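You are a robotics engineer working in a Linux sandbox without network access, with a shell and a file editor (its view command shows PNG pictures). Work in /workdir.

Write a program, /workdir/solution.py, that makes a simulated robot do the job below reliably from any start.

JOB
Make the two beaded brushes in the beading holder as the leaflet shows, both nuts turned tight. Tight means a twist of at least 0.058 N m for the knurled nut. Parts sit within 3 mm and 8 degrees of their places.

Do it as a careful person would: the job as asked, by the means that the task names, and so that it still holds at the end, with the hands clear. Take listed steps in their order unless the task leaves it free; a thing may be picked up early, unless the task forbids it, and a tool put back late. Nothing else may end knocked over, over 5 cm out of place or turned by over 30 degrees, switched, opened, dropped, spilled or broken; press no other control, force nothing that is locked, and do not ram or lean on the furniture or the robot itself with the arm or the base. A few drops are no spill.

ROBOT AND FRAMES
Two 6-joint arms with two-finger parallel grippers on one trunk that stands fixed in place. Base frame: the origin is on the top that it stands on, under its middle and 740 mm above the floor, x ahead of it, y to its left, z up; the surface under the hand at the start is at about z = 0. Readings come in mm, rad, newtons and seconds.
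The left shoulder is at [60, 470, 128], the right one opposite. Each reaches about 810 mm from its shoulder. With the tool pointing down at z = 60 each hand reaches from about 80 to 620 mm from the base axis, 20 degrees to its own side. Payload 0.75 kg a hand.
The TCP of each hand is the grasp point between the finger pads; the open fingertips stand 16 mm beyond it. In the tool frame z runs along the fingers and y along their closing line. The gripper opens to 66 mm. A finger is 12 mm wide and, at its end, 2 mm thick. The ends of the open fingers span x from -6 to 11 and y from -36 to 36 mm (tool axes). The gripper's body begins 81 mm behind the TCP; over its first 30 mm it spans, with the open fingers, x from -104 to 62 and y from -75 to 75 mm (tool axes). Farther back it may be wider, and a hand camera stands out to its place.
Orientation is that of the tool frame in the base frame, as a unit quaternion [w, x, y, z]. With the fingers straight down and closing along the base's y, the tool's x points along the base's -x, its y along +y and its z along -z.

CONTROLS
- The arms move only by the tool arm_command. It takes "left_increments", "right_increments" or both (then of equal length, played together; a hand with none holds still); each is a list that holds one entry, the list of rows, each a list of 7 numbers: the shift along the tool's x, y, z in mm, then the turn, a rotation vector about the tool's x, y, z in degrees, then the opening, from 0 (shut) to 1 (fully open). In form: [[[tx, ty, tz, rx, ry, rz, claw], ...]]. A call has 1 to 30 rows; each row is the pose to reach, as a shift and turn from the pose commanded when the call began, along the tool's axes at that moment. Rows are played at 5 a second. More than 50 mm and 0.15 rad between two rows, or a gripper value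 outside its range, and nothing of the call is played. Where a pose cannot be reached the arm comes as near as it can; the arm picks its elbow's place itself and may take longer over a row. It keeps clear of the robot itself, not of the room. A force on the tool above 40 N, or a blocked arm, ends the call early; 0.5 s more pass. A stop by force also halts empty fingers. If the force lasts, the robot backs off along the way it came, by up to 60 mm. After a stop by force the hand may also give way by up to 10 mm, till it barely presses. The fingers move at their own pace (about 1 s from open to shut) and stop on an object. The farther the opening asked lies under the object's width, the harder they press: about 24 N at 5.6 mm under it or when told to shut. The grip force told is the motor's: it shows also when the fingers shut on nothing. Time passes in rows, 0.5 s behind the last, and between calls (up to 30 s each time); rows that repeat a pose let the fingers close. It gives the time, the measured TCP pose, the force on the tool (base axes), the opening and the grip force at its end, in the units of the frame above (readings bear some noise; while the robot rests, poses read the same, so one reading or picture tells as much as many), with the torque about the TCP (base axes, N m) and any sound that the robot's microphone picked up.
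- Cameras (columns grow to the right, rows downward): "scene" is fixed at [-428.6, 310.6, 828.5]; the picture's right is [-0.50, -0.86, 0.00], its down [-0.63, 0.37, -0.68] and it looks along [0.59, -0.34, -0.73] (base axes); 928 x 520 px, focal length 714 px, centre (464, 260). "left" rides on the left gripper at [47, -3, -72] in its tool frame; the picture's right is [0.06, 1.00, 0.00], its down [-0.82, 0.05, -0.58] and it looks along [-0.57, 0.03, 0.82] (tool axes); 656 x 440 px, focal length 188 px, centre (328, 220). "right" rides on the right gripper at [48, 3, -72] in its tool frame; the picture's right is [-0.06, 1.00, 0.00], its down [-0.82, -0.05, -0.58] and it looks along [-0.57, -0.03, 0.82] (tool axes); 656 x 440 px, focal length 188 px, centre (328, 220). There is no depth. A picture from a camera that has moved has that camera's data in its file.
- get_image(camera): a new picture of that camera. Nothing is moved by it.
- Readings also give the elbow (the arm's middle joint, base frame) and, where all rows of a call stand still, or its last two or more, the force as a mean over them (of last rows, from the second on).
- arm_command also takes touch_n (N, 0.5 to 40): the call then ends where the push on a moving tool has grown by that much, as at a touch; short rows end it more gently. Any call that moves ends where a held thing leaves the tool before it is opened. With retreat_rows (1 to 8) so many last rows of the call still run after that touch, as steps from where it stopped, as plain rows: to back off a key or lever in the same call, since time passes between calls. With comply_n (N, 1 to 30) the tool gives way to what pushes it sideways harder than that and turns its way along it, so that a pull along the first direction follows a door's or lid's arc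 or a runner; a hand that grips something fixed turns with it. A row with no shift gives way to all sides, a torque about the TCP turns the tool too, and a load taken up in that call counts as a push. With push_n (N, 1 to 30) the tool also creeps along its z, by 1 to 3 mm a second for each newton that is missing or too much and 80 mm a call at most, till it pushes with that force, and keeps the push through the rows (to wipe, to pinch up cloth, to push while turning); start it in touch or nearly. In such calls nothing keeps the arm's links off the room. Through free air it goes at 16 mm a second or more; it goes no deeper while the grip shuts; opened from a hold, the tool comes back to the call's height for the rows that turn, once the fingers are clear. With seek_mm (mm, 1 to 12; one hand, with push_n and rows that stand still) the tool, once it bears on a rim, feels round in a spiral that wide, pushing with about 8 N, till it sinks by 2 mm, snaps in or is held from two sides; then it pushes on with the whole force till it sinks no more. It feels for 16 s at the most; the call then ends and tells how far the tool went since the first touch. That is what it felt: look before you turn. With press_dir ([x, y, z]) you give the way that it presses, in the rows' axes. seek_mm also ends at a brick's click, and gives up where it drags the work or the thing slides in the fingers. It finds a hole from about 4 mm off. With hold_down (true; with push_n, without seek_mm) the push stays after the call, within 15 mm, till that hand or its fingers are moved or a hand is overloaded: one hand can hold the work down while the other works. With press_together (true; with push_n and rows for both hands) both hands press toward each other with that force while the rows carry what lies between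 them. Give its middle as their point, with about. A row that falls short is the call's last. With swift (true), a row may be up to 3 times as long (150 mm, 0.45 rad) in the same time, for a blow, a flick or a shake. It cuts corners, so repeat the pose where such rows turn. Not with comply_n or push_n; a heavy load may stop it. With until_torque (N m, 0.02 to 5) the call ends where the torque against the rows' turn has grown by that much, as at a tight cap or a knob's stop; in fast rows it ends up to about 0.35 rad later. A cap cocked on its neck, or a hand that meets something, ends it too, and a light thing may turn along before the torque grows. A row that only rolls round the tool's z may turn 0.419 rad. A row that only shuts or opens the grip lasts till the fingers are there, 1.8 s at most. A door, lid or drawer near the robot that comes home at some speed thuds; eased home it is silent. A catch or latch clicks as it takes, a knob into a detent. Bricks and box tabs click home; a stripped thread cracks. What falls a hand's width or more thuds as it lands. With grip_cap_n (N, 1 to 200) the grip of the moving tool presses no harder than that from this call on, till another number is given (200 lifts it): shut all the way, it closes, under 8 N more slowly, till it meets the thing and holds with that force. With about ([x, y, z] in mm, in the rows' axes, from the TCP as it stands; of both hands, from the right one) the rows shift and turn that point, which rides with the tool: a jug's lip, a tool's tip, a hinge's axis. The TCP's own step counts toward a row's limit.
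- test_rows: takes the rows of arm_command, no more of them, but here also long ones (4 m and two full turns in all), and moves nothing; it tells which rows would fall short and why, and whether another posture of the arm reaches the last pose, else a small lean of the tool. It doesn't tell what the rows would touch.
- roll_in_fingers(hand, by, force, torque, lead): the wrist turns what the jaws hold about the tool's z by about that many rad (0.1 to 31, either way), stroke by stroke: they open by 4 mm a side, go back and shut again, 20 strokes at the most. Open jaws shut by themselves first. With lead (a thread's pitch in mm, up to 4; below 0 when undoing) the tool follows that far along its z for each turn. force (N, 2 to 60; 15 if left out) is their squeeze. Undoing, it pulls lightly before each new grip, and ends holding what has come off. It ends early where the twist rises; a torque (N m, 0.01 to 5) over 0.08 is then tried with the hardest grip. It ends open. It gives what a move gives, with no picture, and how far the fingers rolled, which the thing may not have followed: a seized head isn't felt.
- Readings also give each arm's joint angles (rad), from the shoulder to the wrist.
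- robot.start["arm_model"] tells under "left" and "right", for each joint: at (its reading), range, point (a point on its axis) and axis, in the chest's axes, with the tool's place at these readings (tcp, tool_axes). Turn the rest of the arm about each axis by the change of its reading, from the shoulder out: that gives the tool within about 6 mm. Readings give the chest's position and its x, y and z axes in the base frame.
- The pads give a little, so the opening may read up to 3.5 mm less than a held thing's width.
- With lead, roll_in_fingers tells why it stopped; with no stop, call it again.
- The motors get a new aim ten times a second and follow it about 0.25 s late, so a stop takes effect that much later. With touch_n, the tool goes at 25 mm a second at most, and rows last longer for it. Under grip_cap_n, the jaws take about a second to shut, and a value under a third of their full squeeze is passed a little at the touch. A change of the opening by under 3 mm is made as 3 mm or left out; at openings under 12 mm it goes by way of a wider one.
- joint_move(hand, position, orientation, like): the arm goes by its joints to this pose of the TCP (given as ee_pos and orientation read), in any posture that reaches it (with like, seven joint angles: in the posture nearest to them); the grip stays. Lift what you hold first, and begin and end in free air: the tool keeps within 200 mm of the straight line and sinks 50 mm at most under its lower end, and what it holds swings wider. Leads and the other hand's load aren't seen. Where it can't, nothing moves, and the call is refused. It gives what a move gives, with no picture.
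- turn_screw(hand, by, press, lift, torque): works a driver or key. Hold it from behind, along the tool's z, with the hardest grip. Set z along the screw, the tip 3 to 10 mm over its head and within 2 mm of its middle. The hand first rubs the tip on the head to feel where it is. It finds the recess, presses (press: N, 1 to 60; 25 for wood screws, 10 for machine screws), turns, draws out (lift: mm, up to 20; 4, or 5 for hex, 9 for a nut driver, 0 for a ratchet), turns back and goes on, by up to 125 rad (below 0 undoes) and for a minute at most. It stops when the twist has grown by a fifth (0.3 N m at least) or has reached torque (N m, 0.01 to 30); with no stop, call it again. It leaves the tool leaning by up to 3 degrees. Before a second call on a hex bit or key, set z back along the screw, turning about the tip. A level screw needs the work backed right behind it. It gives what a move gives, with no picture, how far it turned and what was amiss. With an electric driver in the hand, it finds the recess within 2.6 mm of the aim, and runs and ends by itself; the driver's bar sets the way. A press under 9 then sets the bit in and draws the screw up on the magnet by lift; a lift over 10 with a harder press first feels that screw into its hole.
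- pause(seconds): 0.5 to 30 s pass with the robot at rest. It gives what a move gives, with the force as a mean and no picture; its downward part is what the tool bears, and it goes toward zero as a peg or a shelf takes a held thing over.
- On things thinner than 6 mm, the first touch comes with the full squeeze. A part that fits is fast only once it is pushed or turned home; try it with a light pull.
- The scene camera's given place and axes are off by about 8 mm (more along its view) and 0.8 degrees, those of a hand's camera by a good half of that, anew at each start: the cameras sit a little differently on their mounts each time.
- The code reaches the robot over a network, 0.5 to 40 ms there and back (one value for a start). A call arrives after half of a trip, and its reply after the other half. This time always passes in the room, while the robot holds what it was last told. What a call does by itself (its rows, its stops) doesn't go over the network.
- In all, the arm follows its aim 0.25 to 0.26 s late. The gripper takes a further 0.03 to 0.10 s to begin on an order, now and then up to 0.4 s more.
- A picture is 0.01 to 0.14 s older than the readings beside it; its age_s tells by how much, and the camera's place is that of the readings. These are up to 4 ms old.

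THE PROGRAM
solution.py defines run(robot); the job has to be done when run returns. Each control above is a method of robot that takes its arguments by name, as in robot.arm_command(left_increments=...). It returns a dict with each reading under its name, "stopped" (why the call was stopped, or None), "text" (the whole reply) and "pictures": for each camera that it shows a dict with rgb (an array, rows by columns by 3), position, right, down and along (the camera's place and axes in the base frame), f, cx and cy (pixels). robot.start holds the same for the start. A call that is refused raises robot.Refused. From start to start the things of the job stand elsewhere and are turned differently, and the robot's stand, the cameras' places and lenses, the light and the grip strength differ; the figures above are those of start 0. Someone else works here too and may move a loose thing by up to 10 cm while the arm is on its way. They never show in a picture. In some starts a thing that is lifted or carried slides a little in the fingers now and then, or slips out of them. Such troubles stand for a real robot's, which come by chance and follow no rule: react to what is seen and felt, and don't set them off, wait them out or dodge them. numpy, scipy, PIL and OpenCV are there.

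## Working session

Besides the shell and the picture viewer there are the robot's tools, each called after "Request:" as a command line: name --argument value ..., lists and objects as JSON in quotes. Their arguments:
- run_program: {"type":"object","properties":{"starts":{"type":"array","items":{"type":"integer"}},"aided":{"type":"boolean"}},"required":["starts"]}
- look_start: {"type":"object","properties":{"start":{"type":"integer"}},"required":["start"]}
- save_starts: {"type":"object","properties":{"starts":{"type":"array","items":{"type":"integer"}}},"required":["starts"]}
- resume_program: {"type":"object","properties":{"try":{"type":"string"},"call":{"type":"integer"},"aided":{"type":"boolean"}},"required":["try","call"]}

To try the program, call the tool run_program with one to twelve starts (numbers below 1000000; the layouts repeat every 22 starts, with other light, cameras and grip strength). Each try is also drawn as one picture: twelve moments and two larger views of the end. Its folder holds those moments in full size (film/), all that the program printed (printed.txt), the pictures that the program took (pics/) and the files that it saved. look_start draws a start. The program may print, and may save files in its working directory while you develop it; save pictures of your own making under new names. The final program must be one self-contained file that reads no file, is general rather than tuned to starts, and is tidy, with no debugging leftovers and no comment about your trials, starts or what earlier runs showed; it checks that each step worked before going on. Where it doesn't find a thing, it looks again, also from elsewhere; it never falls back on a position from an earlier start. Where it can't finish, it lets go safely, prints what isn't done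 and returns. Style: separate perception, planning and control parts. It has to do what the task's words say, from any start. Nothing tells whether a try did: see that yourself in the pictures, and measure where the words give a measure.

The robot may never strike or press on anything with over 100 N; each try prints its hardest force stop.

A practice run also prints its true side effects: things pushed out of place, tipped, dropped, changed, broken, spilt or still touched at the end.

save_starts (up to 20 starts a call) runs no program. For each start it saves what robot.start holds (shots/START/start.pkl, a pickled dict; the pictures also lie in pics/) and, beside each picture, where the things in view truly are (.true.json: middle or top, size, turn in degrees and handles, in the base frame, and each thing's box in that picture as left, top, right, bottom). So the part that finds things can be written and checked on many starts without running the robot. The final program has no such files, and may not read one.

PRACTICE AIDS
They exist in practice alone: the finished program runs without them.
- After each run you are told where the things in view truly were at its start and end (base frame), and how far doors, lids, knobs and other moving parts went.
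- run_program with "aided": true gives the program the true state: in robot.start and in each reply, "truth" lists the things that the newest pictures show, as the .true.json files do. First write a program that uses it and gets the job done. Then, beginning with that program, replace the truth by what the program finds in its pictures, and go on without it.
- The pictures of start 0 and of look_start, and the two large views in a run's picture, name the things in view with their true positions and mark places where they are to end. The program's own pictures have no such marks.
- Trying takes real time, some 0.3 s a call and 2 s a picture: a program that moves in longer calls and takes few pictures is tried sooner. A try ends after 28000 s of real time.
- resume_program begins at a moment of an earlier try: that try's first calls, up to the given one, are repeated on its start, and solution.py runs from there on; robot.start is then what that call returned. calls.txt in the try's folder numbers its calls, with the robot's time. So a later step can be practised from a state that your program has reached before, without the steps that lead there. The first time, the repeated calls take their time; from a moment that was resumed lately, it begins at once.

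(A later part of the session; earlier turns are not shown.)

```bash
cd /workdir && cat src/00_head.py src/10_facts.py src/20_kinematics.py
```

```text
"""Makes the two beaded brushes in the beading holder.

Parts of this file:
  GEOMETRY    poses and simple solids
  FACTS       sizes of the things, and the leaflet's recipe
  KINEMATICS  the arm's model and its calibration
  PERCEPTION  finding the station, the leaflet, the parts and what a hand holds
  PLANNING    clearance, paths and grasps
  CONTROL     moving the arms
  JOB         the steps of the leaflet, each one checked

Lengths are in mm and angles in rad. A pose is a 4 x 4 matrix; most functions take stacks of them.
"""
import itertools
from contextlib import contextmanager, suppress
from copy import copy
from dataclasses import dataclass, field, replace
from functools import cached_property

import cv2
import numpy as np
from scipy import ndimage
from scipy.sparse.csgraph import dijkstra
from scipy.spatial.transform import Rotation


class Trouble(Exception):
    """A step has not worked."""


# ======================================================================================================
# GEOMETRY
# ======================================================================================================

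X, Y, Z = 0, 1, 2
DEG = np.pi / 180
UP = np.array([0.0, 0.0, 1.0])


def shift(x=0.0, y=0.0, z=0.0):
    """The pose that is only shifted."""
    offset = np.stack(np.broadcast_arrays(x, y, z), axis=-1)
    pose = np.tile(np.eye(4), offset.shape[:-1] + (1, 1))
    pose[..., :3, 3] = offset
    return pose


def turn(axis, angle):
    """The pose that is only turned about the x, y or z axis."""
    pose = shift(np.zeros(np.shape(angle)))
    i, j = (axis + 1) % 3, (axis + 2) % 3
    pose[..., i, i] = pose[..., j, j] = np.cos(angle)
    pose[..., j, i] = np.sin(angle)
    pose[..., i, j] = -np.sin(angle)
    return pose


def on_table(x, y, yaw, z=0.0):
    return shift(x, y, z) @ turn(Z, yaw)


def nudge(step):
    """The pose given by six numbers: a shift and a rotation vector."""
    step = np.asarray(step, float)
    pose = shift(step[..., 0], step[..., 1], step[..., 2])
    turns = Rotation.from_rotvec(step[..., 3:].reshape(-1, 3)).as_matrix()
    pose[..., :3, :3] = turns.reshape(step.shape[:-1] + (3, 3))
    return pose


def gap(first, second):
    """The six numbers that nudge the first pose into the second."""
    between = inverse(first) @ second
    turns = Rotation.from_matrix(between[..., :3, :3].reshape(-1, 3, 3)).as_rotvec()
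    return np.concatenate([place(between), turns.reshape(between.shape[:-2] + (3,))], axis=-1)


def inverse(pose):
    result = np.array(pose)
    result[..., :3, :3] = np.swapaxes(pose[..., :3, :3], -1, -2)
    result[..., :3, 3] = -np.einsum("...ij,...j->...i", result[..., :3, :3], place(pose))
    return result


def place(pose):
    return pose[..., :3, 3]


def axis_of(pose, axis):
    return pose[..., :3, axis]


def carry(pose, points):
    """Points that are given in the frame of a pose, in the frame that the pose is given in."""
    return np.asarray(points, float) @ np.swapaxes(pose[..., :3, :3], -1, -2) + place(pose)[..., None, :]


def length(vectors):
    return np.linalg.norm(vectors, axis=-1)


def unit(vectors):
    return vectors / np.maximum(length(vectors), 1e-9)[..., None]


def wrap(angle, period=2 * np.pi):
    return (angle + period / 2) % period - period / 2


def heading(vectors):
    return np.arctan2(vectors[..., 1], vectors[..., 0])


def slant(vectors):
    """The angle between unit vectors and the vertical."""
    return np.arccos(np.clip(vectors[..., 2], -1, 1))


def pointing(position, direction):
    """A pose whose z axis has this direction and whose y axis is level."""
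    return on_table(*position[:2], heading(direction), position[2]) @ turn(Y, slant(unit(direction)))


def grid(*axes):
    """All combinations of the given values, one in each row."""
    return np.stack(np.meshgrid(*map(np.atleast_1d, axes), indexing="ij"), axis=-1).reshape(-1, len(axes)) * 1.0


def slopes(function, values, step=1e-4):
    """The value of a function that takes stacks of vectors, and its Jacobian."""
    results = function(values + np.vstack([np.zeros(len(values)), step * np.eye(len(values))]))
    return results[0], np.moveaxis(results[1:] - results[0], 0, -1) / step


@dataclass
class Solid:
    """A box, or a cylinder about its z axis, given by its middle and its half sizes."""
    name: str
    pose: np.ndarray
    half: tuple
    round: bool = False

    def moved(self, pose):
        return replace(self, pose=pose @ self.pose)


def block(name, x, y, size, bottom=0.0):
    return Solid(name, shift(x, y, bottom + size[2] / 2), tuple(np.divide(size, 2)))


def cylinder(name, start, end, radius):
    start, end = np.array(start, float), np.array(end, float)
    return Solid(name, pointing((start + end) / 2, end - start), (radius, radius, length(end - start) / 2), True)


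def distances(solids, points):
    """How far the points lie outside each solid; the solids run along the last axis."""
    inward = inverse(np.array([solid.pose for solid in solids])).astype(np.float32)
    half = np.array([solid.half for solid in solids], np.float32)
    is_round = np.array([solid.round for solid in solids])
    flat = np.asarray(points, np.float32).reshape(-1, 3)
    x, y, z = (np.abs(flat @ inward[:, k, :3].T + inward[:, k, 3]) for k in (X, Y, Z))
    x[:, is_round], y[:, is_round] = np.sqrt(x[:, is_round] ** 2 + y[:, is_round] ** 2), 0
    x, y, z = x - half[:, X], y - half[:, Y], z - half[:, Z]
    outside = np.sqrt(np.maximum(x, 0) ** 2 + np.maximum(y, 0) ** 2 + np.maximum(z, 0) ** 2)
    inside = np.minimum(np.maximum(np.maximum(x, y), z), 0)
    return (outside + inside).reshape(np.shape(points)[:-1] + (len(solids),))
# ======================================================================================================
# FACTS
# ======================================================================================================

# The station: the holder, the pin board and the brush rest. Its frame lies on the table under the
# holder's middle; seen from the holder's label, x points away and y to the left.
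HOLDER_TOP = 67.6
HOLDER = block("holder", 0, 0, (59.8, 169.7, HOLDER_TOP))
BOARD = block("board", 0, 275, (109.6, 269.2, 8))
REST = block("rest", 12.3, -235, (144.8, 149.7, 5.2))
WOODWORK = (HOLDER, BOARD, REST)
SOCKET_SIZE = (16.8, 27.8)
SOCKET_Y = {"left": 42.0, "right": -42.0}
FITTINGS = (
    [block("bracket", 0, y, (22, 20, 6)) for y in (-95, 95)]
    + [cylinder("pin", (x, 275 + y, 8), (x, 275 + y, 17), 1.5) for x, y in grid((-29, 29), np.arange(-108, 109, 54))]
    + [block("notch", 53, y, (10, 18, 28)) for y in (-197, -273)]
)

# Round the station: the part of the table that the parts lie on, and a fence that keeps the arms off the room.
WORK_X, WORK_Y = (-300, 340), (-560, 640)
FENCE = [block("fence", 0, y, (2000, 60, 1200)) for y in (-830, 830)] + [block("fence", 600, 0, (60, 2000, 1200))]

# The leaflet stands like an easel. Its frame lies under its middle, and its face looks toward -x.
# Its drawings of the holder are given by y and the way up the face, then by their width and height.
LEAFLET_DRAWINGS = (
    [(152, 237, 78, 38), (102, 39, 80, 40), (-100, 51, 146, 54)]
    + [(y, 213, 60, 26) for y in (52, -48, -149)] + [(y, 121, 60, 26) for y in (152, 52, -49)]
)
LEAFLET_WIDTH, LEAFLET_DEPTH, LEAFLET_HEIGHT, LEAFLET_LEAN = 420.0, 193.0, 265.0, 26 * DEG
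LEAFLET_SLOPE = LEAFLET_HEIGHT / np.cos(LEAFLET_LEAN)
LEAFLET_FOOT = shift(-LEAFLET_DEPTH / 2) @ turn(Y, LEAFLET_LEAN)
LEAFLET = (
    Solid("leaflet", LEAFLET_FOOT @ shift(10, 0, LEAFLET_SLOPE / 2), (10, LEAFLET_WIDTH / 2, LEAFLET_SLOPE / 2)),
    block("leaflet", 62, 0, (70, LEAFLET_WIDTH, LEAFLET_HEIGHT)),
    block("leaflet", 20, 0, (130, LEAFLET_WIDTH, 100)),
)

# The robot's own post, in the base frame, and the foot of an arm, about its shoulder.
POST = (
    cylinder("post", (0, 0, 0), (0, 0, 36), 51),
    cylinder("post", (3, 0, 0), (3, 0, 100), 38),
    cylinder("post", (10, 0, 90), (-160, 0, 570), 21),
)
ARM_FOOT = (
    cylinder("foot", (0, 0, 0), (0, 0, 25), 110),
    cylinder("foot", (0, 0, 0), (0, 0, 85), 98),
    cylinder("foot", (0, 0, 0), (0, 0, 155), 62),
    block("foot", -130, 0, (130, 96, 55)),
)

FULL_OPENING = 66.0
FINGERTIP = np.array([4.0, 0.0, 16.0])


def rings(*profile, squash=1.0):
    """Corners of a turned body about z, from pairs of radius and z; squash narrows it along x."""
    angles = np.linspace(0, 2 * np.pi, 28, endpoint=False)
    return np.vstack([np.c_[r * squash * np.cos(angles), r * np.sin(angles), np.full(len(angles), z)] for r, z in profile])


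@dataclass(frozen=True, eq=False)
class Shape:
    """A thing made of convex pieces, with its bore or rod along z. Width is what the fingers span;
    mouths are the ends of z at which a bore opens."""
    width: float
    height: float
    pieces: tuple
    mouths: tuple = (-1, 1)

    @cached_property
    def corners(self):
        return np.vstack(self.pieces)

    def reach_down(self, pose):
        """How far it reaches below its frame's origin."""
        return -(pose[..., 2, :3] @ self.corners.T).min(axis=-1)

    def resting(self, turns, x, y, floor):
        """Poses, turned like these, in which it touches a level floor."""
        return shift(x, y, floor + self.reach_down(turns)) @ turns


ROUND = Shape(21, 18, (rings(*[(np.sqrt(10.4 ** 2 - z ** 2), z) for z in np.linspace(-9, 9, 11)]),))
DISC = Shape(24, 10, (rings((10.6, -5), (11.8, -3.4), (11.8, 3.4), (10.6, 5)),))
BARREL = Shape(17, 20, (rings(*[(8.5 - 0.022 * z ** 2, z) for z in np.linspace(-10, 10, 7)]),))
CUBE = Shape(16, 16, (np.vstack([grid(*[(-h, h) for h in half]) for half in np.eye(3) + 6.9]),))
NUT = Shape(17, 17, (rings((8.2, -8.5), (8.5, -7.5), (8.5, 3), (6.5, 6.8), (1.5, 8.5)),), mouths=(-1,))
BORE_RADIUS, BORE_MOUTH_DEPTH = 2.7, 1.0

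# A brush's frame has the rod along z and the head wide along y; in a socket it is level with the holder's top.
COLLAR_TOP, ROD_TIP, HEAD_LENGTH = 4.4, 76.0, 59.0
BRISTLES = rings((12.8, -26.5), (13.3, -42), (11.5, -52), (7.5, -57), (3, -HEAD_LENGTH), squash=0.58)
FERRULE = rings((13.2, -26.5), (13.2, 1.4), squash=0.6)
COLLAR = rings((13.5, 1.4), (13.5, COLLAR_TOP))
ROD = rings((2, COLLAR_TOP), (2, ROD_TIP))
BRUSH = Shape(4, ROD_TIP + HEAD_LENGTH, (BRISTLES, FERRULE, COLLAR, ROD), mouths=())
BRISTLES_MIDDLE = -41.0
BRUSH_LYING = turn(Y, 83 * DEG)
CRADLES = shift(-1.5, np.array([-197, -273]), 26) @ turn(Y, np.pi / 2) @ turn(Z, 2 * DEG)
SOCKET_PLAY = 11 * DEG

TIGHT_TWIST = 0.058
WRIST_STIFFNESS = 1.45

# Tints as ranges of hue (degrees) and of strength, measured from the table's colour; see chroma().
TINTS = {
    "wood": ((-47, -19), (0.24, 0.57)), "pale": ((-8, 75), (0.09, 0.3)), "golden": ((-88, -49), (0.33, 2)),
    "pink": ((11, 34), (0.33, 0.9)), "purple": ((45, 75), (0.38, 2)), "blue": ((95, 130), (0.35, 2)),
    "teal": ((155, 195), (0.3, 2)), "green": ((-145, -110), (0.3, 2)), "red": ((-12, 9), (0.7, 2)),
    "brown": ((-19, 2), (0.27, 0.5)),
}


@dataclass(frozen=True, eq=False)
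class Kind:
    """A sort of loose thing, with a tint for each piece of its shape."""
    name: str
    shape: Shape
    tints: tuple

    @property
    def tint(self):
        return self.tints[0]

    def pieces_seen_from(self, eye):
        """A silver wall mirrors the table, so that only the end that faces the eye stands out."""
        if self.shape is DISC and self.tint == "pale" and abs(unit(eye)[Z]) > 0.5:
            return (DISC.corners[DISC.corners[:, Z] * eye[Z] > 0],)
        return self.shape.pieces


KINDS = {name: Kind(name, shape, tuple(tints.split())) for name, shape, tints in (
    ("pink round bead", ROUND, "pink"), ("blue round bead", ROUND, "blue"), ("red round bead", ROUND, "red"),
    ("gold disc bead", DISC, "golden"), ("silver disc bead", DISC, "pale"),
    ("white cube bead", CUBE, "pale"), ("teal cube bead", CUBE, "teal"), ("green cube bead", CUBE, "green"),
    ("purple barrel bead", BARREL, "purple"), ("yellow barrel bead", BARREL, "golden"),
    ("knurled nut", NUT, "golden"),
    ("pink blush brush", BRUSH, "pink pale pale pale"), ("brown contour brush", BRUSH, "brown golden golden pale"))}

# The leaflet's steps: what goes into or onto each socket, from the bottom up. Cubes end square with the holder.
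RECIPE = {side: [KINDS[name] for name in names] for side, names in {
    "left": ("pink blush brush", "pink round bead", "gold disc bead", "white cube bead", "purple barrel bead", "knurled nut"),
    "right": ("brown contour brush", "teal cube bead", "yellow barrel bead", "silver disc bead", "blue round bead", "knurled nut"),
}.items()}
NUT_LEVEL = 5
STEPS = [(side, level) for level in range(NUT_LEVEL + 1) for side in RECIPE]
CUBE_LEVELS = {side: [kind.shape for kind in kinds].index(CUBE) for side, kinds in RECIPE.items()}


def stack_height(side, level):
    """How high the parts below a level reach over the holder's top."""
    return COLLAR_TOP + sum(kind.shape.height for kind in RECIPE[side][1:level])


def seat(side, level):
    """Where a part belongs, in the station's frame."""
    height = stack_height(side, level) + RECIPE[side][level].shape.height / 2 if level else 0.0
    return shift(0, SOCKET_Y[side], HOLDER_TOP + height)
# ======================================================================================================
# KINEMATICS
# ======================================================================================================

JOINTS = [0, 1, 3, 4, 5, 6]
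TOOL_ALONG_ARM = turn(Y, np.pi / 2)


class Chain:
    """An arm with a waist, a shoulder, an elbow and a wrist whose three axes meet."""

    def __init__(self, model, chest_height):
        points = np.array(model["point"])
        self.base = shift(*points[1] + chest_height * UP)
        upper = points[3] - points[1]
        self.upper = length(upper)
        self.fore = length(points[5] - points[3])
        self.hand = length(model["tcp"] - points[5])
        self.mirror = np.sign(model["axis"][0][Z])
        outward = np.cross(model["axis"][1], UP)
        self.crank = np.arctan2(upper @ outward, upper[Z]) - model["at"][1]
        self.limits = np.array(model["range"])[JOINTS].T

    @property
    def shoulder(self):
        return place(self.base)

    def frames(self, joints):
        """The elbow's place, the wrist's place and the tool's pose."""
        waist, shoulder, elbow, roll, bend, spin = np.moveaxis(joints, -1, 0)
        plane = self.base @ turn(Z, self.mirror * waist)
        at_elbow = plane @ turn(Y, shoulder + self.crank) @ shift(z=self.upper)
        at_wrist = at_elbow @ turn(Y, elbow - self.crank - np.pi / 2) @ shift(self.fore)
        hand = at_wrist @ turn(X, self.mirror * roll) @ turn(Y, bend) @ turn(X, self.mirror * spin)
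        return place(at_elbow), place(at_wrist), hand @ shift(self.hand) @ TOOL_ALONG_ARM

    def tool(self, joints):
        return self.frames(joints)[2]

    def solve(self, tool):
        """The joint angles for a pose of the tool, with the elbow up; NaN where it is out of reach."""
        tool = inverse(self.base) @ tool
        wrist = place(tool) - self.hand * axis_of(tool, Z)
        span, rise = length(wrist), np.arctan2(wrist[..., Z], length(wrist[..., :2]))
        with np.errstate(invalid="ignore"):
            at_shoulder = np.arccos((self.upper ** 2 + span ** 2 - self.fore ** 2) / (2 * self.upper * span))
            at_wrist = np.arccos((self.fore ** 2 + span ** 2 - self.upper ** 2) / (2 * self.fore * span))
        shoulder, dip = np.pi / 2 - rise - at_shoulder - self.crank, at_wrist - rise
        hand = turn(Y, -dip) @ turn(Z, -heading(wrist)) @ tool @ TOOL_ALONG_ARM.T
        return np.stack([
            self.mirror * heading(wrist), shoulder, dip - shoulder + np.pi / 2,
            self.mirror * np.arctan2(hand[..., 1, 0], -hand[..., 2, 0]),
            np.arccos(np.clip(hand[..., 0, 0], -1, 1)),
            self.mirror * np.arctan2(hand[..., 0, 1], hand[..., 0, 2])], axis=-1)

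    def ease(self, joints):
        """How far a posture lies from the joints' ends, a stretched elbow and a straight wrist."""
        low = np.maximum(self.limits[0] + 0.09, (-2.6, -1.0, 0.6, -2.0, 0.3, -np.inf))
        high = np.minimum(self.limits[1] - 0.09, (2.6, 1.2, 2.8, 2.0, np.inf, np.inf))
        return np.nan_to_num(np.minimum(joints - low, high - joints).min(axis=-1), nan=-1.0)

    def weight(self, joints):
        """The torque (N m) that the arm's own weight puts on each joint."""
        step = 1e-4
        elbow, wrist, tool = self.frames(joints[..., None, :] + np.vstack([np.zeros(6), step * np.eye(6)]))
        hand = place(tool @ shift(5, 0, -110))
        energy = 9.81e-3 * (0.72 * elbow[..., Z] + 0.65 * wrist[..., Z] + 0.6 * hand[..., Z])
        return (energy[..., :1] - energy[..., 1:]) / step


class Calibration:
    """What lies between an arm's readings and the truth: each joint's zero and its flex under the arm's
    weight, the seat of the hand's camera, and the stand of the arm's foot."""
    ZEROS, FLEX, SEAT, STAND = slice(0, 6), slice(6, 12), slice(12, 18), slice(18, 24)
    SPREAD = np.r_[[2 * DEG] * 6, 1e-6, 5e-4, 1e-3, 4e-3, 4e-3, 1e-6,
                   [5.0] * 3, [0.5 * DEG] * 3, 3.5, 3.5, 2.0, 0.45 * DEG, 0.45 * DEG, 1e-6]

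    def __init__(self, nominal, given_seat):
        self.nominal, self.given_seat = nominal, given_seat
        self.chain = copy(nominal)
        self.values = np.zeros(len(self.SPREAD))

    def adopt(self, values):
        self.values = values
        self.chain.base = self.nominal.base @ nudge(values[self.STAND])

    def error(self, joints, values=None):
        """True joint angles less those read."""
        values = self.values if values is None else values
        return values[..., self.ZEROS] + values[..., self.FLEX] * self.nominal.weight(joints)

    def as_read(self, joints):
        return joints - self.error(joints - self.error(joints))

    def seat(self, values=None):
        """The camera's pose in the tool frame."""
        return self.given_seat @ nudge((self.values if values is None else values)[..., self.SEAT])

    def camera(self, joints_read, values=None):
        values = self.values if values is None else values
        stand = self.nominal.base @ nudge(values[..., self.STAND]) @ inverse(self.nominal.base)
        return stand @ self.nominal.tool(joints_read + self.error(joints_read, values)) @ self.seat(values)
```

```bash
cd /workdir && cat src/30_vision.py src/32_station.py
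```

```text
# ======================================================================================================
# PERCEPTION: pictures
# ======================================================================================================

def picture_pose(picture):
    """The camera's pose as the picture tells it: x to the right, y down, z along the view."""
    pose = shift(*picture["position"])
    pose[:3, :3] = Rotation.from_matrix(np.stack([picture[k] for k in ("right", "down", "along")], 1)).as_matrix()
    return pose


def chroma(rgb):
    """The logarithms of red and of blue over green; shade leaves them nearly as they are."""
    logs = np.log(rgb + 8.0)
    return logs[..., ::2] - logs[..., 1:2]


class Colours:
    """Colours that are scaled so that the table in full light is (100, 100, 100)."""

    def __init__(self, values):
        self.values, self.tint, self.light = values, chroma(values), values.mean(axis=-1)
        self.hue, self.strength = heading(self.tint) / DEG, length(self.tint)

    def are(self, name):
        """Whether they have one of the TINTS, or the table's own."""
        if name == "table":
            return (length((self.tint - (0.01, -0.02)) / (0.08, 0.13)) < 1) & (self.light > 30) & (self.light < 145)
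        (low, high), (least, most) = TINTS[name]
        return (((self.hue - low) % 360 < high - low) & (self.strength > least) & (self.strength < most)
                & (self.light > (48 if name == "pale" else 24)))

    @cached_property
    def backdrop(self):
        return self.are("table") | self.are("wood")

    @cached_property
    def black(self):
        """The robot's own colour."""
        return (self.light < 24) | ((self.light < 38) & ~self.backdrop & (self.strength < 0.27))


CLIPPED = 250
USUAL_TINTS = np.array([(0, 0, 0), (0.34, 0, -0.22), (0.25, 0, -0.65), (0.5, 0, 0.2)])


def is_dazzled(picture):
    """Whether a picture of the table is so bright that much of the table is clipped."""
    return np.mean(picture["rgb"].max(axis=-1) >= CLIPPED) > 0.33


def dimmed(rgb, table):
    """A picture as it would be at half the brightness. Clipped channels are filled in from that of the
    USUAL_TINTS (table, wood, gold, pink) which suits the others best; plain white counts as table."""
    result, clipped = rgb / 2, np.any(rgb >= CLIPPED, axis=-1)
    values, palette = rgb[clipped][:, None] + 1.0, np.log(table) + USUAL_TINTS
    excess, sound = np.log(values) - palette, values <= CLIPPED
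    level = np.where(sound.any(axis=-1), np.sum(excess * sound, axis=-1) / np.maximum(sound.sum(axis=-1), 1), excess.max(axis=-1))
    misfit = excess - level[..., None]
    best = np.argmin(length(np.where(sound, misfit, np.maximum(misfit, 0))) + 0.03 * np.arange(len(palette)), axis=1)
    result[clipped] *= np.exp(np.maximum(-misfit, 0) * ~sound)[np.arange(len(best)), best]
    return result.clip(0, 255).astype(np.uint8)


def table_colour(rgb, seed=None):
    """The colour of the table, which is the greenest of the large areas, in this camera's cast."""
    pixels = cv2.blur(rgb, (3, 3))[::3, ::3].reshape(-1, 3).astype(np.float32)
    pixels = pixels[(pixels.mean(axis=1) > 60) & (pixels.max(axis=1) < CLIPPED)]
    tints = chroma(pixels)
    if seed is None:
        low, high = np.percentile(tints[:, 0], (2, 8))
        seed = np.median(pixels[(tints[:, 0] >= low) & (tints[:, 0] <= high)], axis=0)
    for _ in range(4):
        near = length((tints - chroma(seed)) / (0.05, 0.09)) < 1
        if near.sum() > 600:
            seed = np.median(pixels[near], axis=0)
    return seed


@dataclass
class View:
    """A picture with its camera. Colours are judged against the table's."""
    rgb: np.ndarray
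    focal: float
    centre: np.ndarray
    pose: np.ndarray
    table: np.ndarray

    @classmethod
    def of(cls, picture, pose, dazzled, table=None):
        rgb = dimmed(picture["rgb"], table_colour(picture["rgb"], table)) if dazzled else picture["rgb"]
        return cls(rgb, picture["f"], np.array([picture["cx"], picture["cy"]]) - 0.5, pose, table_colour(rgb, table))

    @cached_property
    def colour(self):
        return cv2.GaussianBlur(self.rgb.astype(np.float32), (0, 0), 0.6) * np.float32(100 / self.table)

    @cached_property
    def packed_areas(self):
        """Kept as bits, since many pictures are held at a time."""
        colours = Colours(cv2.GaussianBlur(self.colour, (0, 0), 0.7))
        areas = {name: colours.are(name) for name in ("table", *TINTS)} | dict(backdrop=colours.backdrop, black=colours.black)
        return {name: np.packbits(area, axis=-1) for name, area in areas.items()}

    def area(self, name):
        """Where the picture has one of the TINTS, or is table, backdrop or black."""
        return np.unpackbits(self.packed_areas[name], axis=-1, count=self.rgb.shape[1]).view(bool)

    @cached_property
    def glare(self):
        return (self.rgb[..., :2].min(axis=-1) > 205) & ~self.area("backdrop")

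    @cached_property
    def gilded(self):
        """Glare with gold at its rim: a lamp that is mirrored in gold may look white."""
        _, labels = cv2.connectedComponents(self.glare.astype(np.uint8))
        rims = np.where(self.glare, 0, ndimage.maximum_filter(labels, 7)).ravel()
        golden = np.bincount(rims, self.area("golden").ravel(), labels.max() + 1)
        is_gold = golden > 0.07 * np.bincount(rims, minlength=len(golden))
        return ndimage.maximum_filter(self.glare & is_gold[labels], 3)

    def tinted(self, name):
        """Where the picture shows things of one of the TINTS."""
        return self.area(name) | self.gilded if name == "golden" else self.area(name) & ~self.gilded

    @property
    def eye(self):
        return place(self.pose)

    def seen_from(self, frame):
        """The same picture with its camera's pose given in another frame."""
        view = copy(self)
        view.pose = inverse(frame) @ self.pose
        return view

    def project(self, points, pose=None):
        """Pixels of points in the base frame; NaN for those behind the camera."""
        local = carry(inverse(self.pose if pose is None else pose), points)
        depth = np.where(local[..., 2:] > 5, local[..., 2:], np.nan)
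        return local[..., :2] / depth * self.focal + self.centre

    def rays(self, pixels):
        flat = (np.asarray(pixels) - self.centre) / self.focal
        return unit(np.concatenate([flat, np.ones_like(flat[..., :1])], axis=-1) @ self.pose[:3, :3].T)

    def at_height(self, pixels, z):
        """Where the pixels' rays meet a level plane."""
        rays = self.rays(pixels)
        return self.eye + rays * ((z - self.eye[Z]) / rays[..., Z])[..., None]

    def shows(self, pixels, border=0):
        return np.all((pixels >= border) & (pixels <= np.array(self.rgb.shape[1::-1]) - 1 - border), axis=-1)


def sample(image, pixels):
    """The image's values at these pixels, and zero outside it."""
    pixels = np.nan_to_num(pixels, nan=-9.0).clip(-9, 9999).astype(np.float32)
    rows = pixels.reshape(-1, pixels.shape[-2], 2)
    values = cv2.remap(np.asarray(image, np.float32), rows, None, cv2.INTER_LINEAR)
    return values.reshape(pixels.shape[:-1] + image.shape[2:])


EDGE_STEP = 0.5


def profiles(view, pixels, normals, reach):
    """Colours along lines across an outline: the offsets, and for each offset the colour a little
    inside it, just inside it, just outside it and a little outside it."""
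    offsets = np.arange(-reach - 2, reach + 2.01, EDGE_STEP)
    colours = sample(view.colour, pixels[:, None] + offsets[:, None] * normals[:, None])
    return offsets[4:-4], (colours[:, :-8], colours[:, 3:-5], colours[:, 5:-3], colours[:, 8:])


def best_edges(offsets, strength, allowed, least):
    """On each line, the offset of the strongest allowed edge, nearer ones being preferred, or NaN."""
    before, here, after = strength[:, :-2], strength[:, 1:-1], strength[:, 2:]
    peaks = allowed[:, 1:-1] & (here >= before) & (here >= after) & (here > least)
    best = np.argmax(peaks * here * np.exp(-0.5 * (offsets[1:-1] / offsets[-1]) ** 2), axis=1)
    pick = np.arange(len(best)), best
    bend = np.minimum(before[pick] - 2 * here[pick] + after[pick], -1e-6)
    return np.where(peaks[pick], offsets[1:-1][best] + 0.5 * EDGE_STEP * (before[pick] - after[pick]) / bend, np.nan)


def robust_fit(residuals, values, prior, scale, rounds=4):
    """Values near zero (prior: their inverse covariance) that make most residuals small.
    Gives them, the residuals, and the normal equations of the residuals alone."""
    for _ in range(rounds):
        errors, jacobian = map(np.nan_to_num, slopes(residuals, values))
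        weighted = jacobian.T / (scale ** 2 + errors ** 2)
        information, pull = weighted @ jacobian, weighted @ (jacobian @ values - errors)
        values = np.linalg.solve(information + prior, pull)
    return values, residuals(values[None])[0], (information, pull)
# ======================================================================================================
# PERCEPTION: the station, the leaflet and the cameras' true poses
# ======================================================================================================

SCENE_CAMERA_SPREAD = np.diag(np.r_[[6.0] * 3, [0.5 * DEG] * 3] ** 2)
CAMERA_JITTER = np.diag(np.r_[[0.3] * 3, [0.08 * DEG] * 3] ** 2)


def rim(solid, margin, z, spacing=22.0):
    """Points round a block's outline, that far outside it, at a height."""
    half = np.add(solid.half[:2], margin)
    xs, ys = (np.linspace(-h, h, int(2 * h / spacing) + 2) for h in half)
    points = np.vstack([grid(xs, (-half[Y], half[Y]), z), grid((-half[X], half[X]), ys[1:-1], z)])
    return points + place(solid.pose) * (1, 1, 0)


def top_of(solid):
    return place(solid.pose)[Z] + solid.half[Z]


@dataclass
class Patch:
    """Points of a large thing or beside it, and how far each tint that shows there speaks for the thing."""
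    points: np.ndarray
    weights: dict

    def evidence(self, view):
        return sum(weight * view.area(tint).astype(np.float32) for tint, weight in self.weights.items())


def leaflet_patches():
    """The drawings of the holder on the leaflet, the paper round them, and the table at its foot."""
    drawings = np.array([(0, *drawing) for drawing in LEAFLET_DRAWINGS])
    middles, halves = drawings[:, :3], np.c_[np.ones(len(drawings)), drawings[:, 3:] / 2]
    inside = middles[:, None] + halves[:, None] * grid(0, (-0.7, 0, 0.7), (-0.5, 0.5))
    paper = grid(0, np.arange(-200, 201, 25), np.arange(6, 280, 26))
    paper = paper[np.any(np.abs(paper[:, None] - middles) > halves + 5, axis=-1).all(axis=1)]
    foot = np.vstack([
        grid(-LEAFLET_DEPTH / 2 - np.array([6, 25]), np.linspace(-1, 1, 11) * LEAFLET_WIDTH / 2, 0),
        grid(-LEAFLET_DEPTH / 2 + np.array([0, 20, 40]), np.array([-1, 1]) * (LEAFLET_WIDTH / 2 + 6), 0)])
    return [Patch(carry(LEAFLET_FOOT, inside.reshape(-1, 3)), dict(wood=1, pale=-1, table=-1)),
            Patch(carry(LEAFLET_FOOT, paper), dict(pale=1, wood=-1, table=-1)), Patch(foot, dict(table=1, pale=-0.5))]


LEAFLET_PATCHES = leaflet_patches()
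STATION_PATCHES = [
    Patch(np.vstack([rim(solid, -margin, top_of(solid)) for solid in WOODWORK for margin in (6, 22)]), dict(wood=1, table=-1)),
    Patch(np.vstack([rim(solid, 10, 0) for solid in WOODWORK]), dict(table=1, wood=-0.5))]


def find_on_table(view, patches, around, reach, swing, cell):
    """The pose of a large thing on the table, and the picture's support for it, from -1 to 1. The search
    spans +-reach and +-swing about a pose, in steps of a cell at first."""
    images, yaw_step = [patch.evidence(view) for patch in patches], cell / 150

    def support(image, points):
        return sample(image, view.project(carry(around, points)))

    def marks(trials):
        poses = on_table(*trials.T)
        return np.mean([support(image, carry(poses, patch.points)).mean(axis=-1) for patch, image in zip(patches, images)], axis=0)

    cells = np.arange(-45, 46) * cell
    plane = grid(cells, cells, 0).reshape(len(cells), len(cells), 3)
    layers = [(support(image, plane + z * UP) / len(patch.points), patch.points[patch.points[:, Z] == z])
              for patch, image in zip(patches, images) for z in np.unique(patch.points[:, Z])]
    rough = []
    for yaw in np.arange(-swing, swing + 1e-6, yaw_step):
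        total = sum(np.roll(layer, (-round(x / cell), -round(y / cell)), axis=(0, 1))
                    for layer, points in layers for x, y, _ in carry(turn(Z, yaw), points))
        total[length(plane) > reach] = -np.inf
        rough.append((total.max(), *plane.reshape(-1, 3)[np.argmax(total), :2], yaw))
    fine = []
    for _, *best in sorted(rough)[-4:]:
        for size in (0.6, 0.3, 0.15, 0.07):
            trials = best + grid(*[np.arange(-2, 3)] * 3) * (cell, cell, yaw_step) * size
            scores = marks(trials)
            best = trials[scores > scores.max() - 5e-4].mean(axis=0)
        fine.append((scores.max(), *best))
    score, *best = max(fine)
    return around @ on_table(*best), score


def find_station(scene):
    return find_on_table(scene, STATION_PATCHES, np.eye(4), 450, np.pi, 20.0)


def find_leaflet(scene, station):
    """The leaflet's pose in the station's frame; it stands behind the station and faces it."""
    scene = scene.seen_from(station)
    fix = fix_camera(scene, scene.pose, SCENE_CAMERA_SPREAD, True)
    return find_on_table(replace(scene, pose=fix.pose) if fix else scene, LEAFLET_PATCHES, shift(270), 230, 40 * DEG, 10.0)


def floor_under(station, spot):
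    """The height of the table or the woodwork at a place."""
    local = carry(inverse(station), [spot])[0]
    return max([0.0] + [top_of(solid) for solid in WOODWORK if np.all(np.abs(local - place(solid.pose))[:2] < solid.half[:2])])


def station_edges():
    """Points on the woodwork's edges and the sockets' rims: places, directions, the normals of the
    two faces that meet there, and whether each is on a socket."""
    rows, axes = [], np.eye(3)

    def add(middle, along, half, first, second, is_socket, spacing):
        for t in np.linspace(-1, 1, int(2 * half / spacing)) * (half - 3):
            rows.append((middle + t * along, along, first, second, is_socket))

    for solid, k, u, v in itertools.product(WOODWORK, (X, Y, Z), (-1, 1), (-1, 1)):
        i, j = (k + 1) % 3, (k + 2) % 3
        middle = place(solid.pose) + axes[i] * u * solid.half[i] + axes[j] * v * solid.half[j]
        add(middle, axes[k], solid.half[k], axes[i] * u, axes[j] * v, False, 6 if solid is HOLDER else 10)
    for y, k, u in itertools.product(SOCKET_Y.values(), (X, Y), (-1, 1)):
        middle = (0, y, HOLDER_TOP) + axes[1 - k] * u * SOCKET_SIZE[1 - k] / 2
        add(middle, axes[k], SOCKET_SIZE[k] / 2, UP, -axes[1 - k] * u, True, 4)
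    return [np.array(column) for column in zip(*rows)]


STATION_EDGES = station_edges()


def match_station(view, camera, reach, open_sockets):
    """Edge points of the station with the pixels and normals at which the picture shows them.
    The camera's pose is given in the station's frame."""
    points, along, first, second, is_socket = STATION_EDGES
    facing = [np.sum((place(camera) - points) * normal, axis=1) > 0 for normal in (first, second)]
    pixels = view.project(points, camera)
    seen = np.where(is_socket, facing[0] & open_sockets, facing[0] != facing[1]) & view.shows(pixels, 5)
    if not seen.any():
        return points[seen], pixels[seen], pixels[seen]
    points, pixels, is_socket = points[seen], pixels[seen], is_socket[seen, None]
    outward = second[seen] + np.where(is_socket, 0, first[seen])
    normals = unit(view.project(points + 0.1 * along[seen], camera) - pixels)[:, ::-1] * (-1, 1)
    normals *= np.sign(np.sum((view.project(points + 0.1 * outward, camera) - pixels) * normals, axis=1))[:, None]
    offsets, (inner, before, after, outer) = profiles(view, pixels, normals, reach)
    drop, red_inside, red_outside = before - after, chroma(inner)[..., 0], chroma(outer)[..., 0]
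    into_socket = (red_outside > 0.15) & (outer.sum(axis=-1) < 0.75 * inner.sum(axis=-1))
    onto_table = (red_outside < 0.13) & (outer.mean(axis=-1) > 32)
    found = best_edges(offsets, np.where(is_socket, drop.mean(axis=-1), drop[..., 0] - drop[..., 1]),
                       (red_inside > 0.2) & np.where(is_socket, into_socket, onto_table), 3.0)
    good = np.isfinite(found)
    return points[good], (pixels + found[:, None] * normals)[good], normals[good]


def rough_camera(view, camera, covariance):
    """The nudge, among those likely, that lays the woodwork best over the wood in the picture."""
    images = [cv2.GaussianBlur(patch.evidence(view), (0, 0), 1.5) for patch in STATION_PATCHES]
    random, mean, spread = np.random.default_rng(0), np.zeros(6), covariance
    for _ in range(7):
        trials = random.multivariate_normal(mean, spread, 500)
        marks = sum(sample(image, view.project(patch.points, camera @ nudge(trials))).sum(axis=-1)
                    for patch, image in zip(STATION_PATCHES, images))
        marks -= 0.5 * np.sum(trials @ np.linalg.inv(covariance) * trials, axis=1)
        best = trials[np.argsort(marks)[-40:]]
        mean, spread = best.mean(axis=0), 1.5 * np.cov(best.T) + 1e-3 * covariance
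    return mean


@dataclass
class Fix:
    """A hand camera's pose in the station's frame, measured in one picture."""
    pose: np.ndarray
    covariance: np.ndarray

    @property
    def weight(self):
        return np.linalg.inv(self.covariance + CAMERA_JITTER)


def fix_camera(view, camera, covariance, open_sockets):
    """Measures the camera's pose from the station's edges, starting at a guess; None if it can't."""
    rough = np.trace(covariance[3:, 3:]) > (0.8 * DEG) ** 2
    values, prior = rough_camera(view, camera, covariance) if rough else np.zeros(6), np.linalg.inv(covariance)
    for reach in (9, 6, 4, 2.5, 2) if rough else (5, 3, 2):
        points, pixels, normals = match_station(view, camera @ nudge(values), reach, open_sockets)
        if len(points) < 25:
            return None
        values, errors, (information, pull) = robust_fit(
            lambda v: np.sum((view.project(points, camera @ nudge(v)) - pixels) * normals, axis=-1),
            values, prior, 0.25 * reach)
    if np.mean(np.abs(errors) < 0.8) < 0.7:
        return None
    spread = np.linalg.inv(information + 0.01 * prior)
    return Fix(camera @ nudge(spread @ (pull + 0.01 * prior @ values)), spread)


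class Surveyor:
    """Finds the station's pose and the arms' calibrations together, from fixes of the hand cameras."""
    STATION_SPREAD = np.array([20.0, 20.0, 2.5 * DEG])
    DISCORD = 40.0

    def __init__(self, station, calibrations):
        self.guess, self.calibrations = station, calibrations
        self.shots, self.fixes = {hand: [] for hand in calibrations}, []
        self.spread = np.concatenate([self.STATION_SPREAD] + [Calibration.SPREAD] * len(calibrations))
        self.values, self.covariance = np.zeros(len(self.spread)), np.diag(self.spread ** 2)

    def station(self, values=None):
        values = self.values if values is None else values
        return self.guess @ on_table(values[..., 0], values[..., 1], values[..., 2])

    def share(self, hand):
        first = 3 + len(Calibration.SPREAD) * list(self.calibrations).index(hand)
        return slice(first, first + len(Calibration.SPREAD))

    def camera(self, hand, joints_read, values):
        """A camera's pose in the station's frame."""
        own = values[..., self.share(hand)]
        return inverse(self.station(values)) @ self.calibrations[hand].camera(joints_read, own)

    def expect(self, hand, joints_read):
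        """Where the camera should be, and how surely."""
        pose = self.camera(hand, joints_read, self.values)
        _, jacobian = slopes(lambda v: gap(pose, self.camera(hand, joints_read, v)), self.values)
        return pose, jacobian @ self.covariance @ jacobian.T + CAMERA_JITTER

    def add(self, hand, joints_read, view):
        """Takes a picture in. A false fix leads the later ones astray; so where several pictures go
        unexplained, all of this hand's are tried anew, the latest first."""
        self.shots[hand].append((joints_read, view))
        self.measure(hand, joints_read, view)
        if self.agreeing(hand) < len(self.shots[hand]) - 1:
            other = copy(self)
            other.fixes = [entry for entry in self.fixes if entry[0] != hand]
            other.solve()
            for shot in self.shots[hand][::-1]:
                other.measure(hand, *shot)
            if other.agreeing(hand) > self.agreeing(hand):
                self.fixes, self.values, self.covariance = other.fixes, other.values, other.covariance
        for name, calibration in self.calibrations.items():
            calibration.adopt(self.values[self.share(name)])

    def measure(self, hand, joints_read, view):
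        fix = fix_camera(view, *self.expect(hand, joints_read), True)
        if fix:
            self.fixes.append((hand, joints_read, fix))
            self.solve()

    def solve(self):
        for _ in range(3):
            information, pull = np.diag(self.spread ** -2), -self.values / self.spread ** 2
            for hand, joints_read, fix in self.fixes:
                error, jacobian = slopes(lambda v: gap(fix.pose, self.camera(hand, joints_read, v)), self.values)
                weight = fix.weight
                if sum(entry[0] == hand for entry in self.fixes) > 3 and fix is not self.fixes[-1][2]:
                    weight = weight / (1 + error @ weight @ error / self.DISCORD)
                information += jacobian.T @ weight @ jacobian
                pull -= jacobian.T @ weight @ error
            self.covariance = np.linalg.inv(information)
            self.values = self.values + self.covariance @ pull

    def discords(self, hand):
        errors = [(gap(fix.pose, self.camera(hand, joints_read, self.values)), fix)
                  for name, joints_read, fix in self.fixes if name == hand]
        return np.array([error @ fix.weight @ error for error, fix in errors])

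    def agreeing(self, hand):
        """How many of a hand's fixes the calibration explains."""
        return np.sum(self.discords(hand) < self.DISCORD)
```

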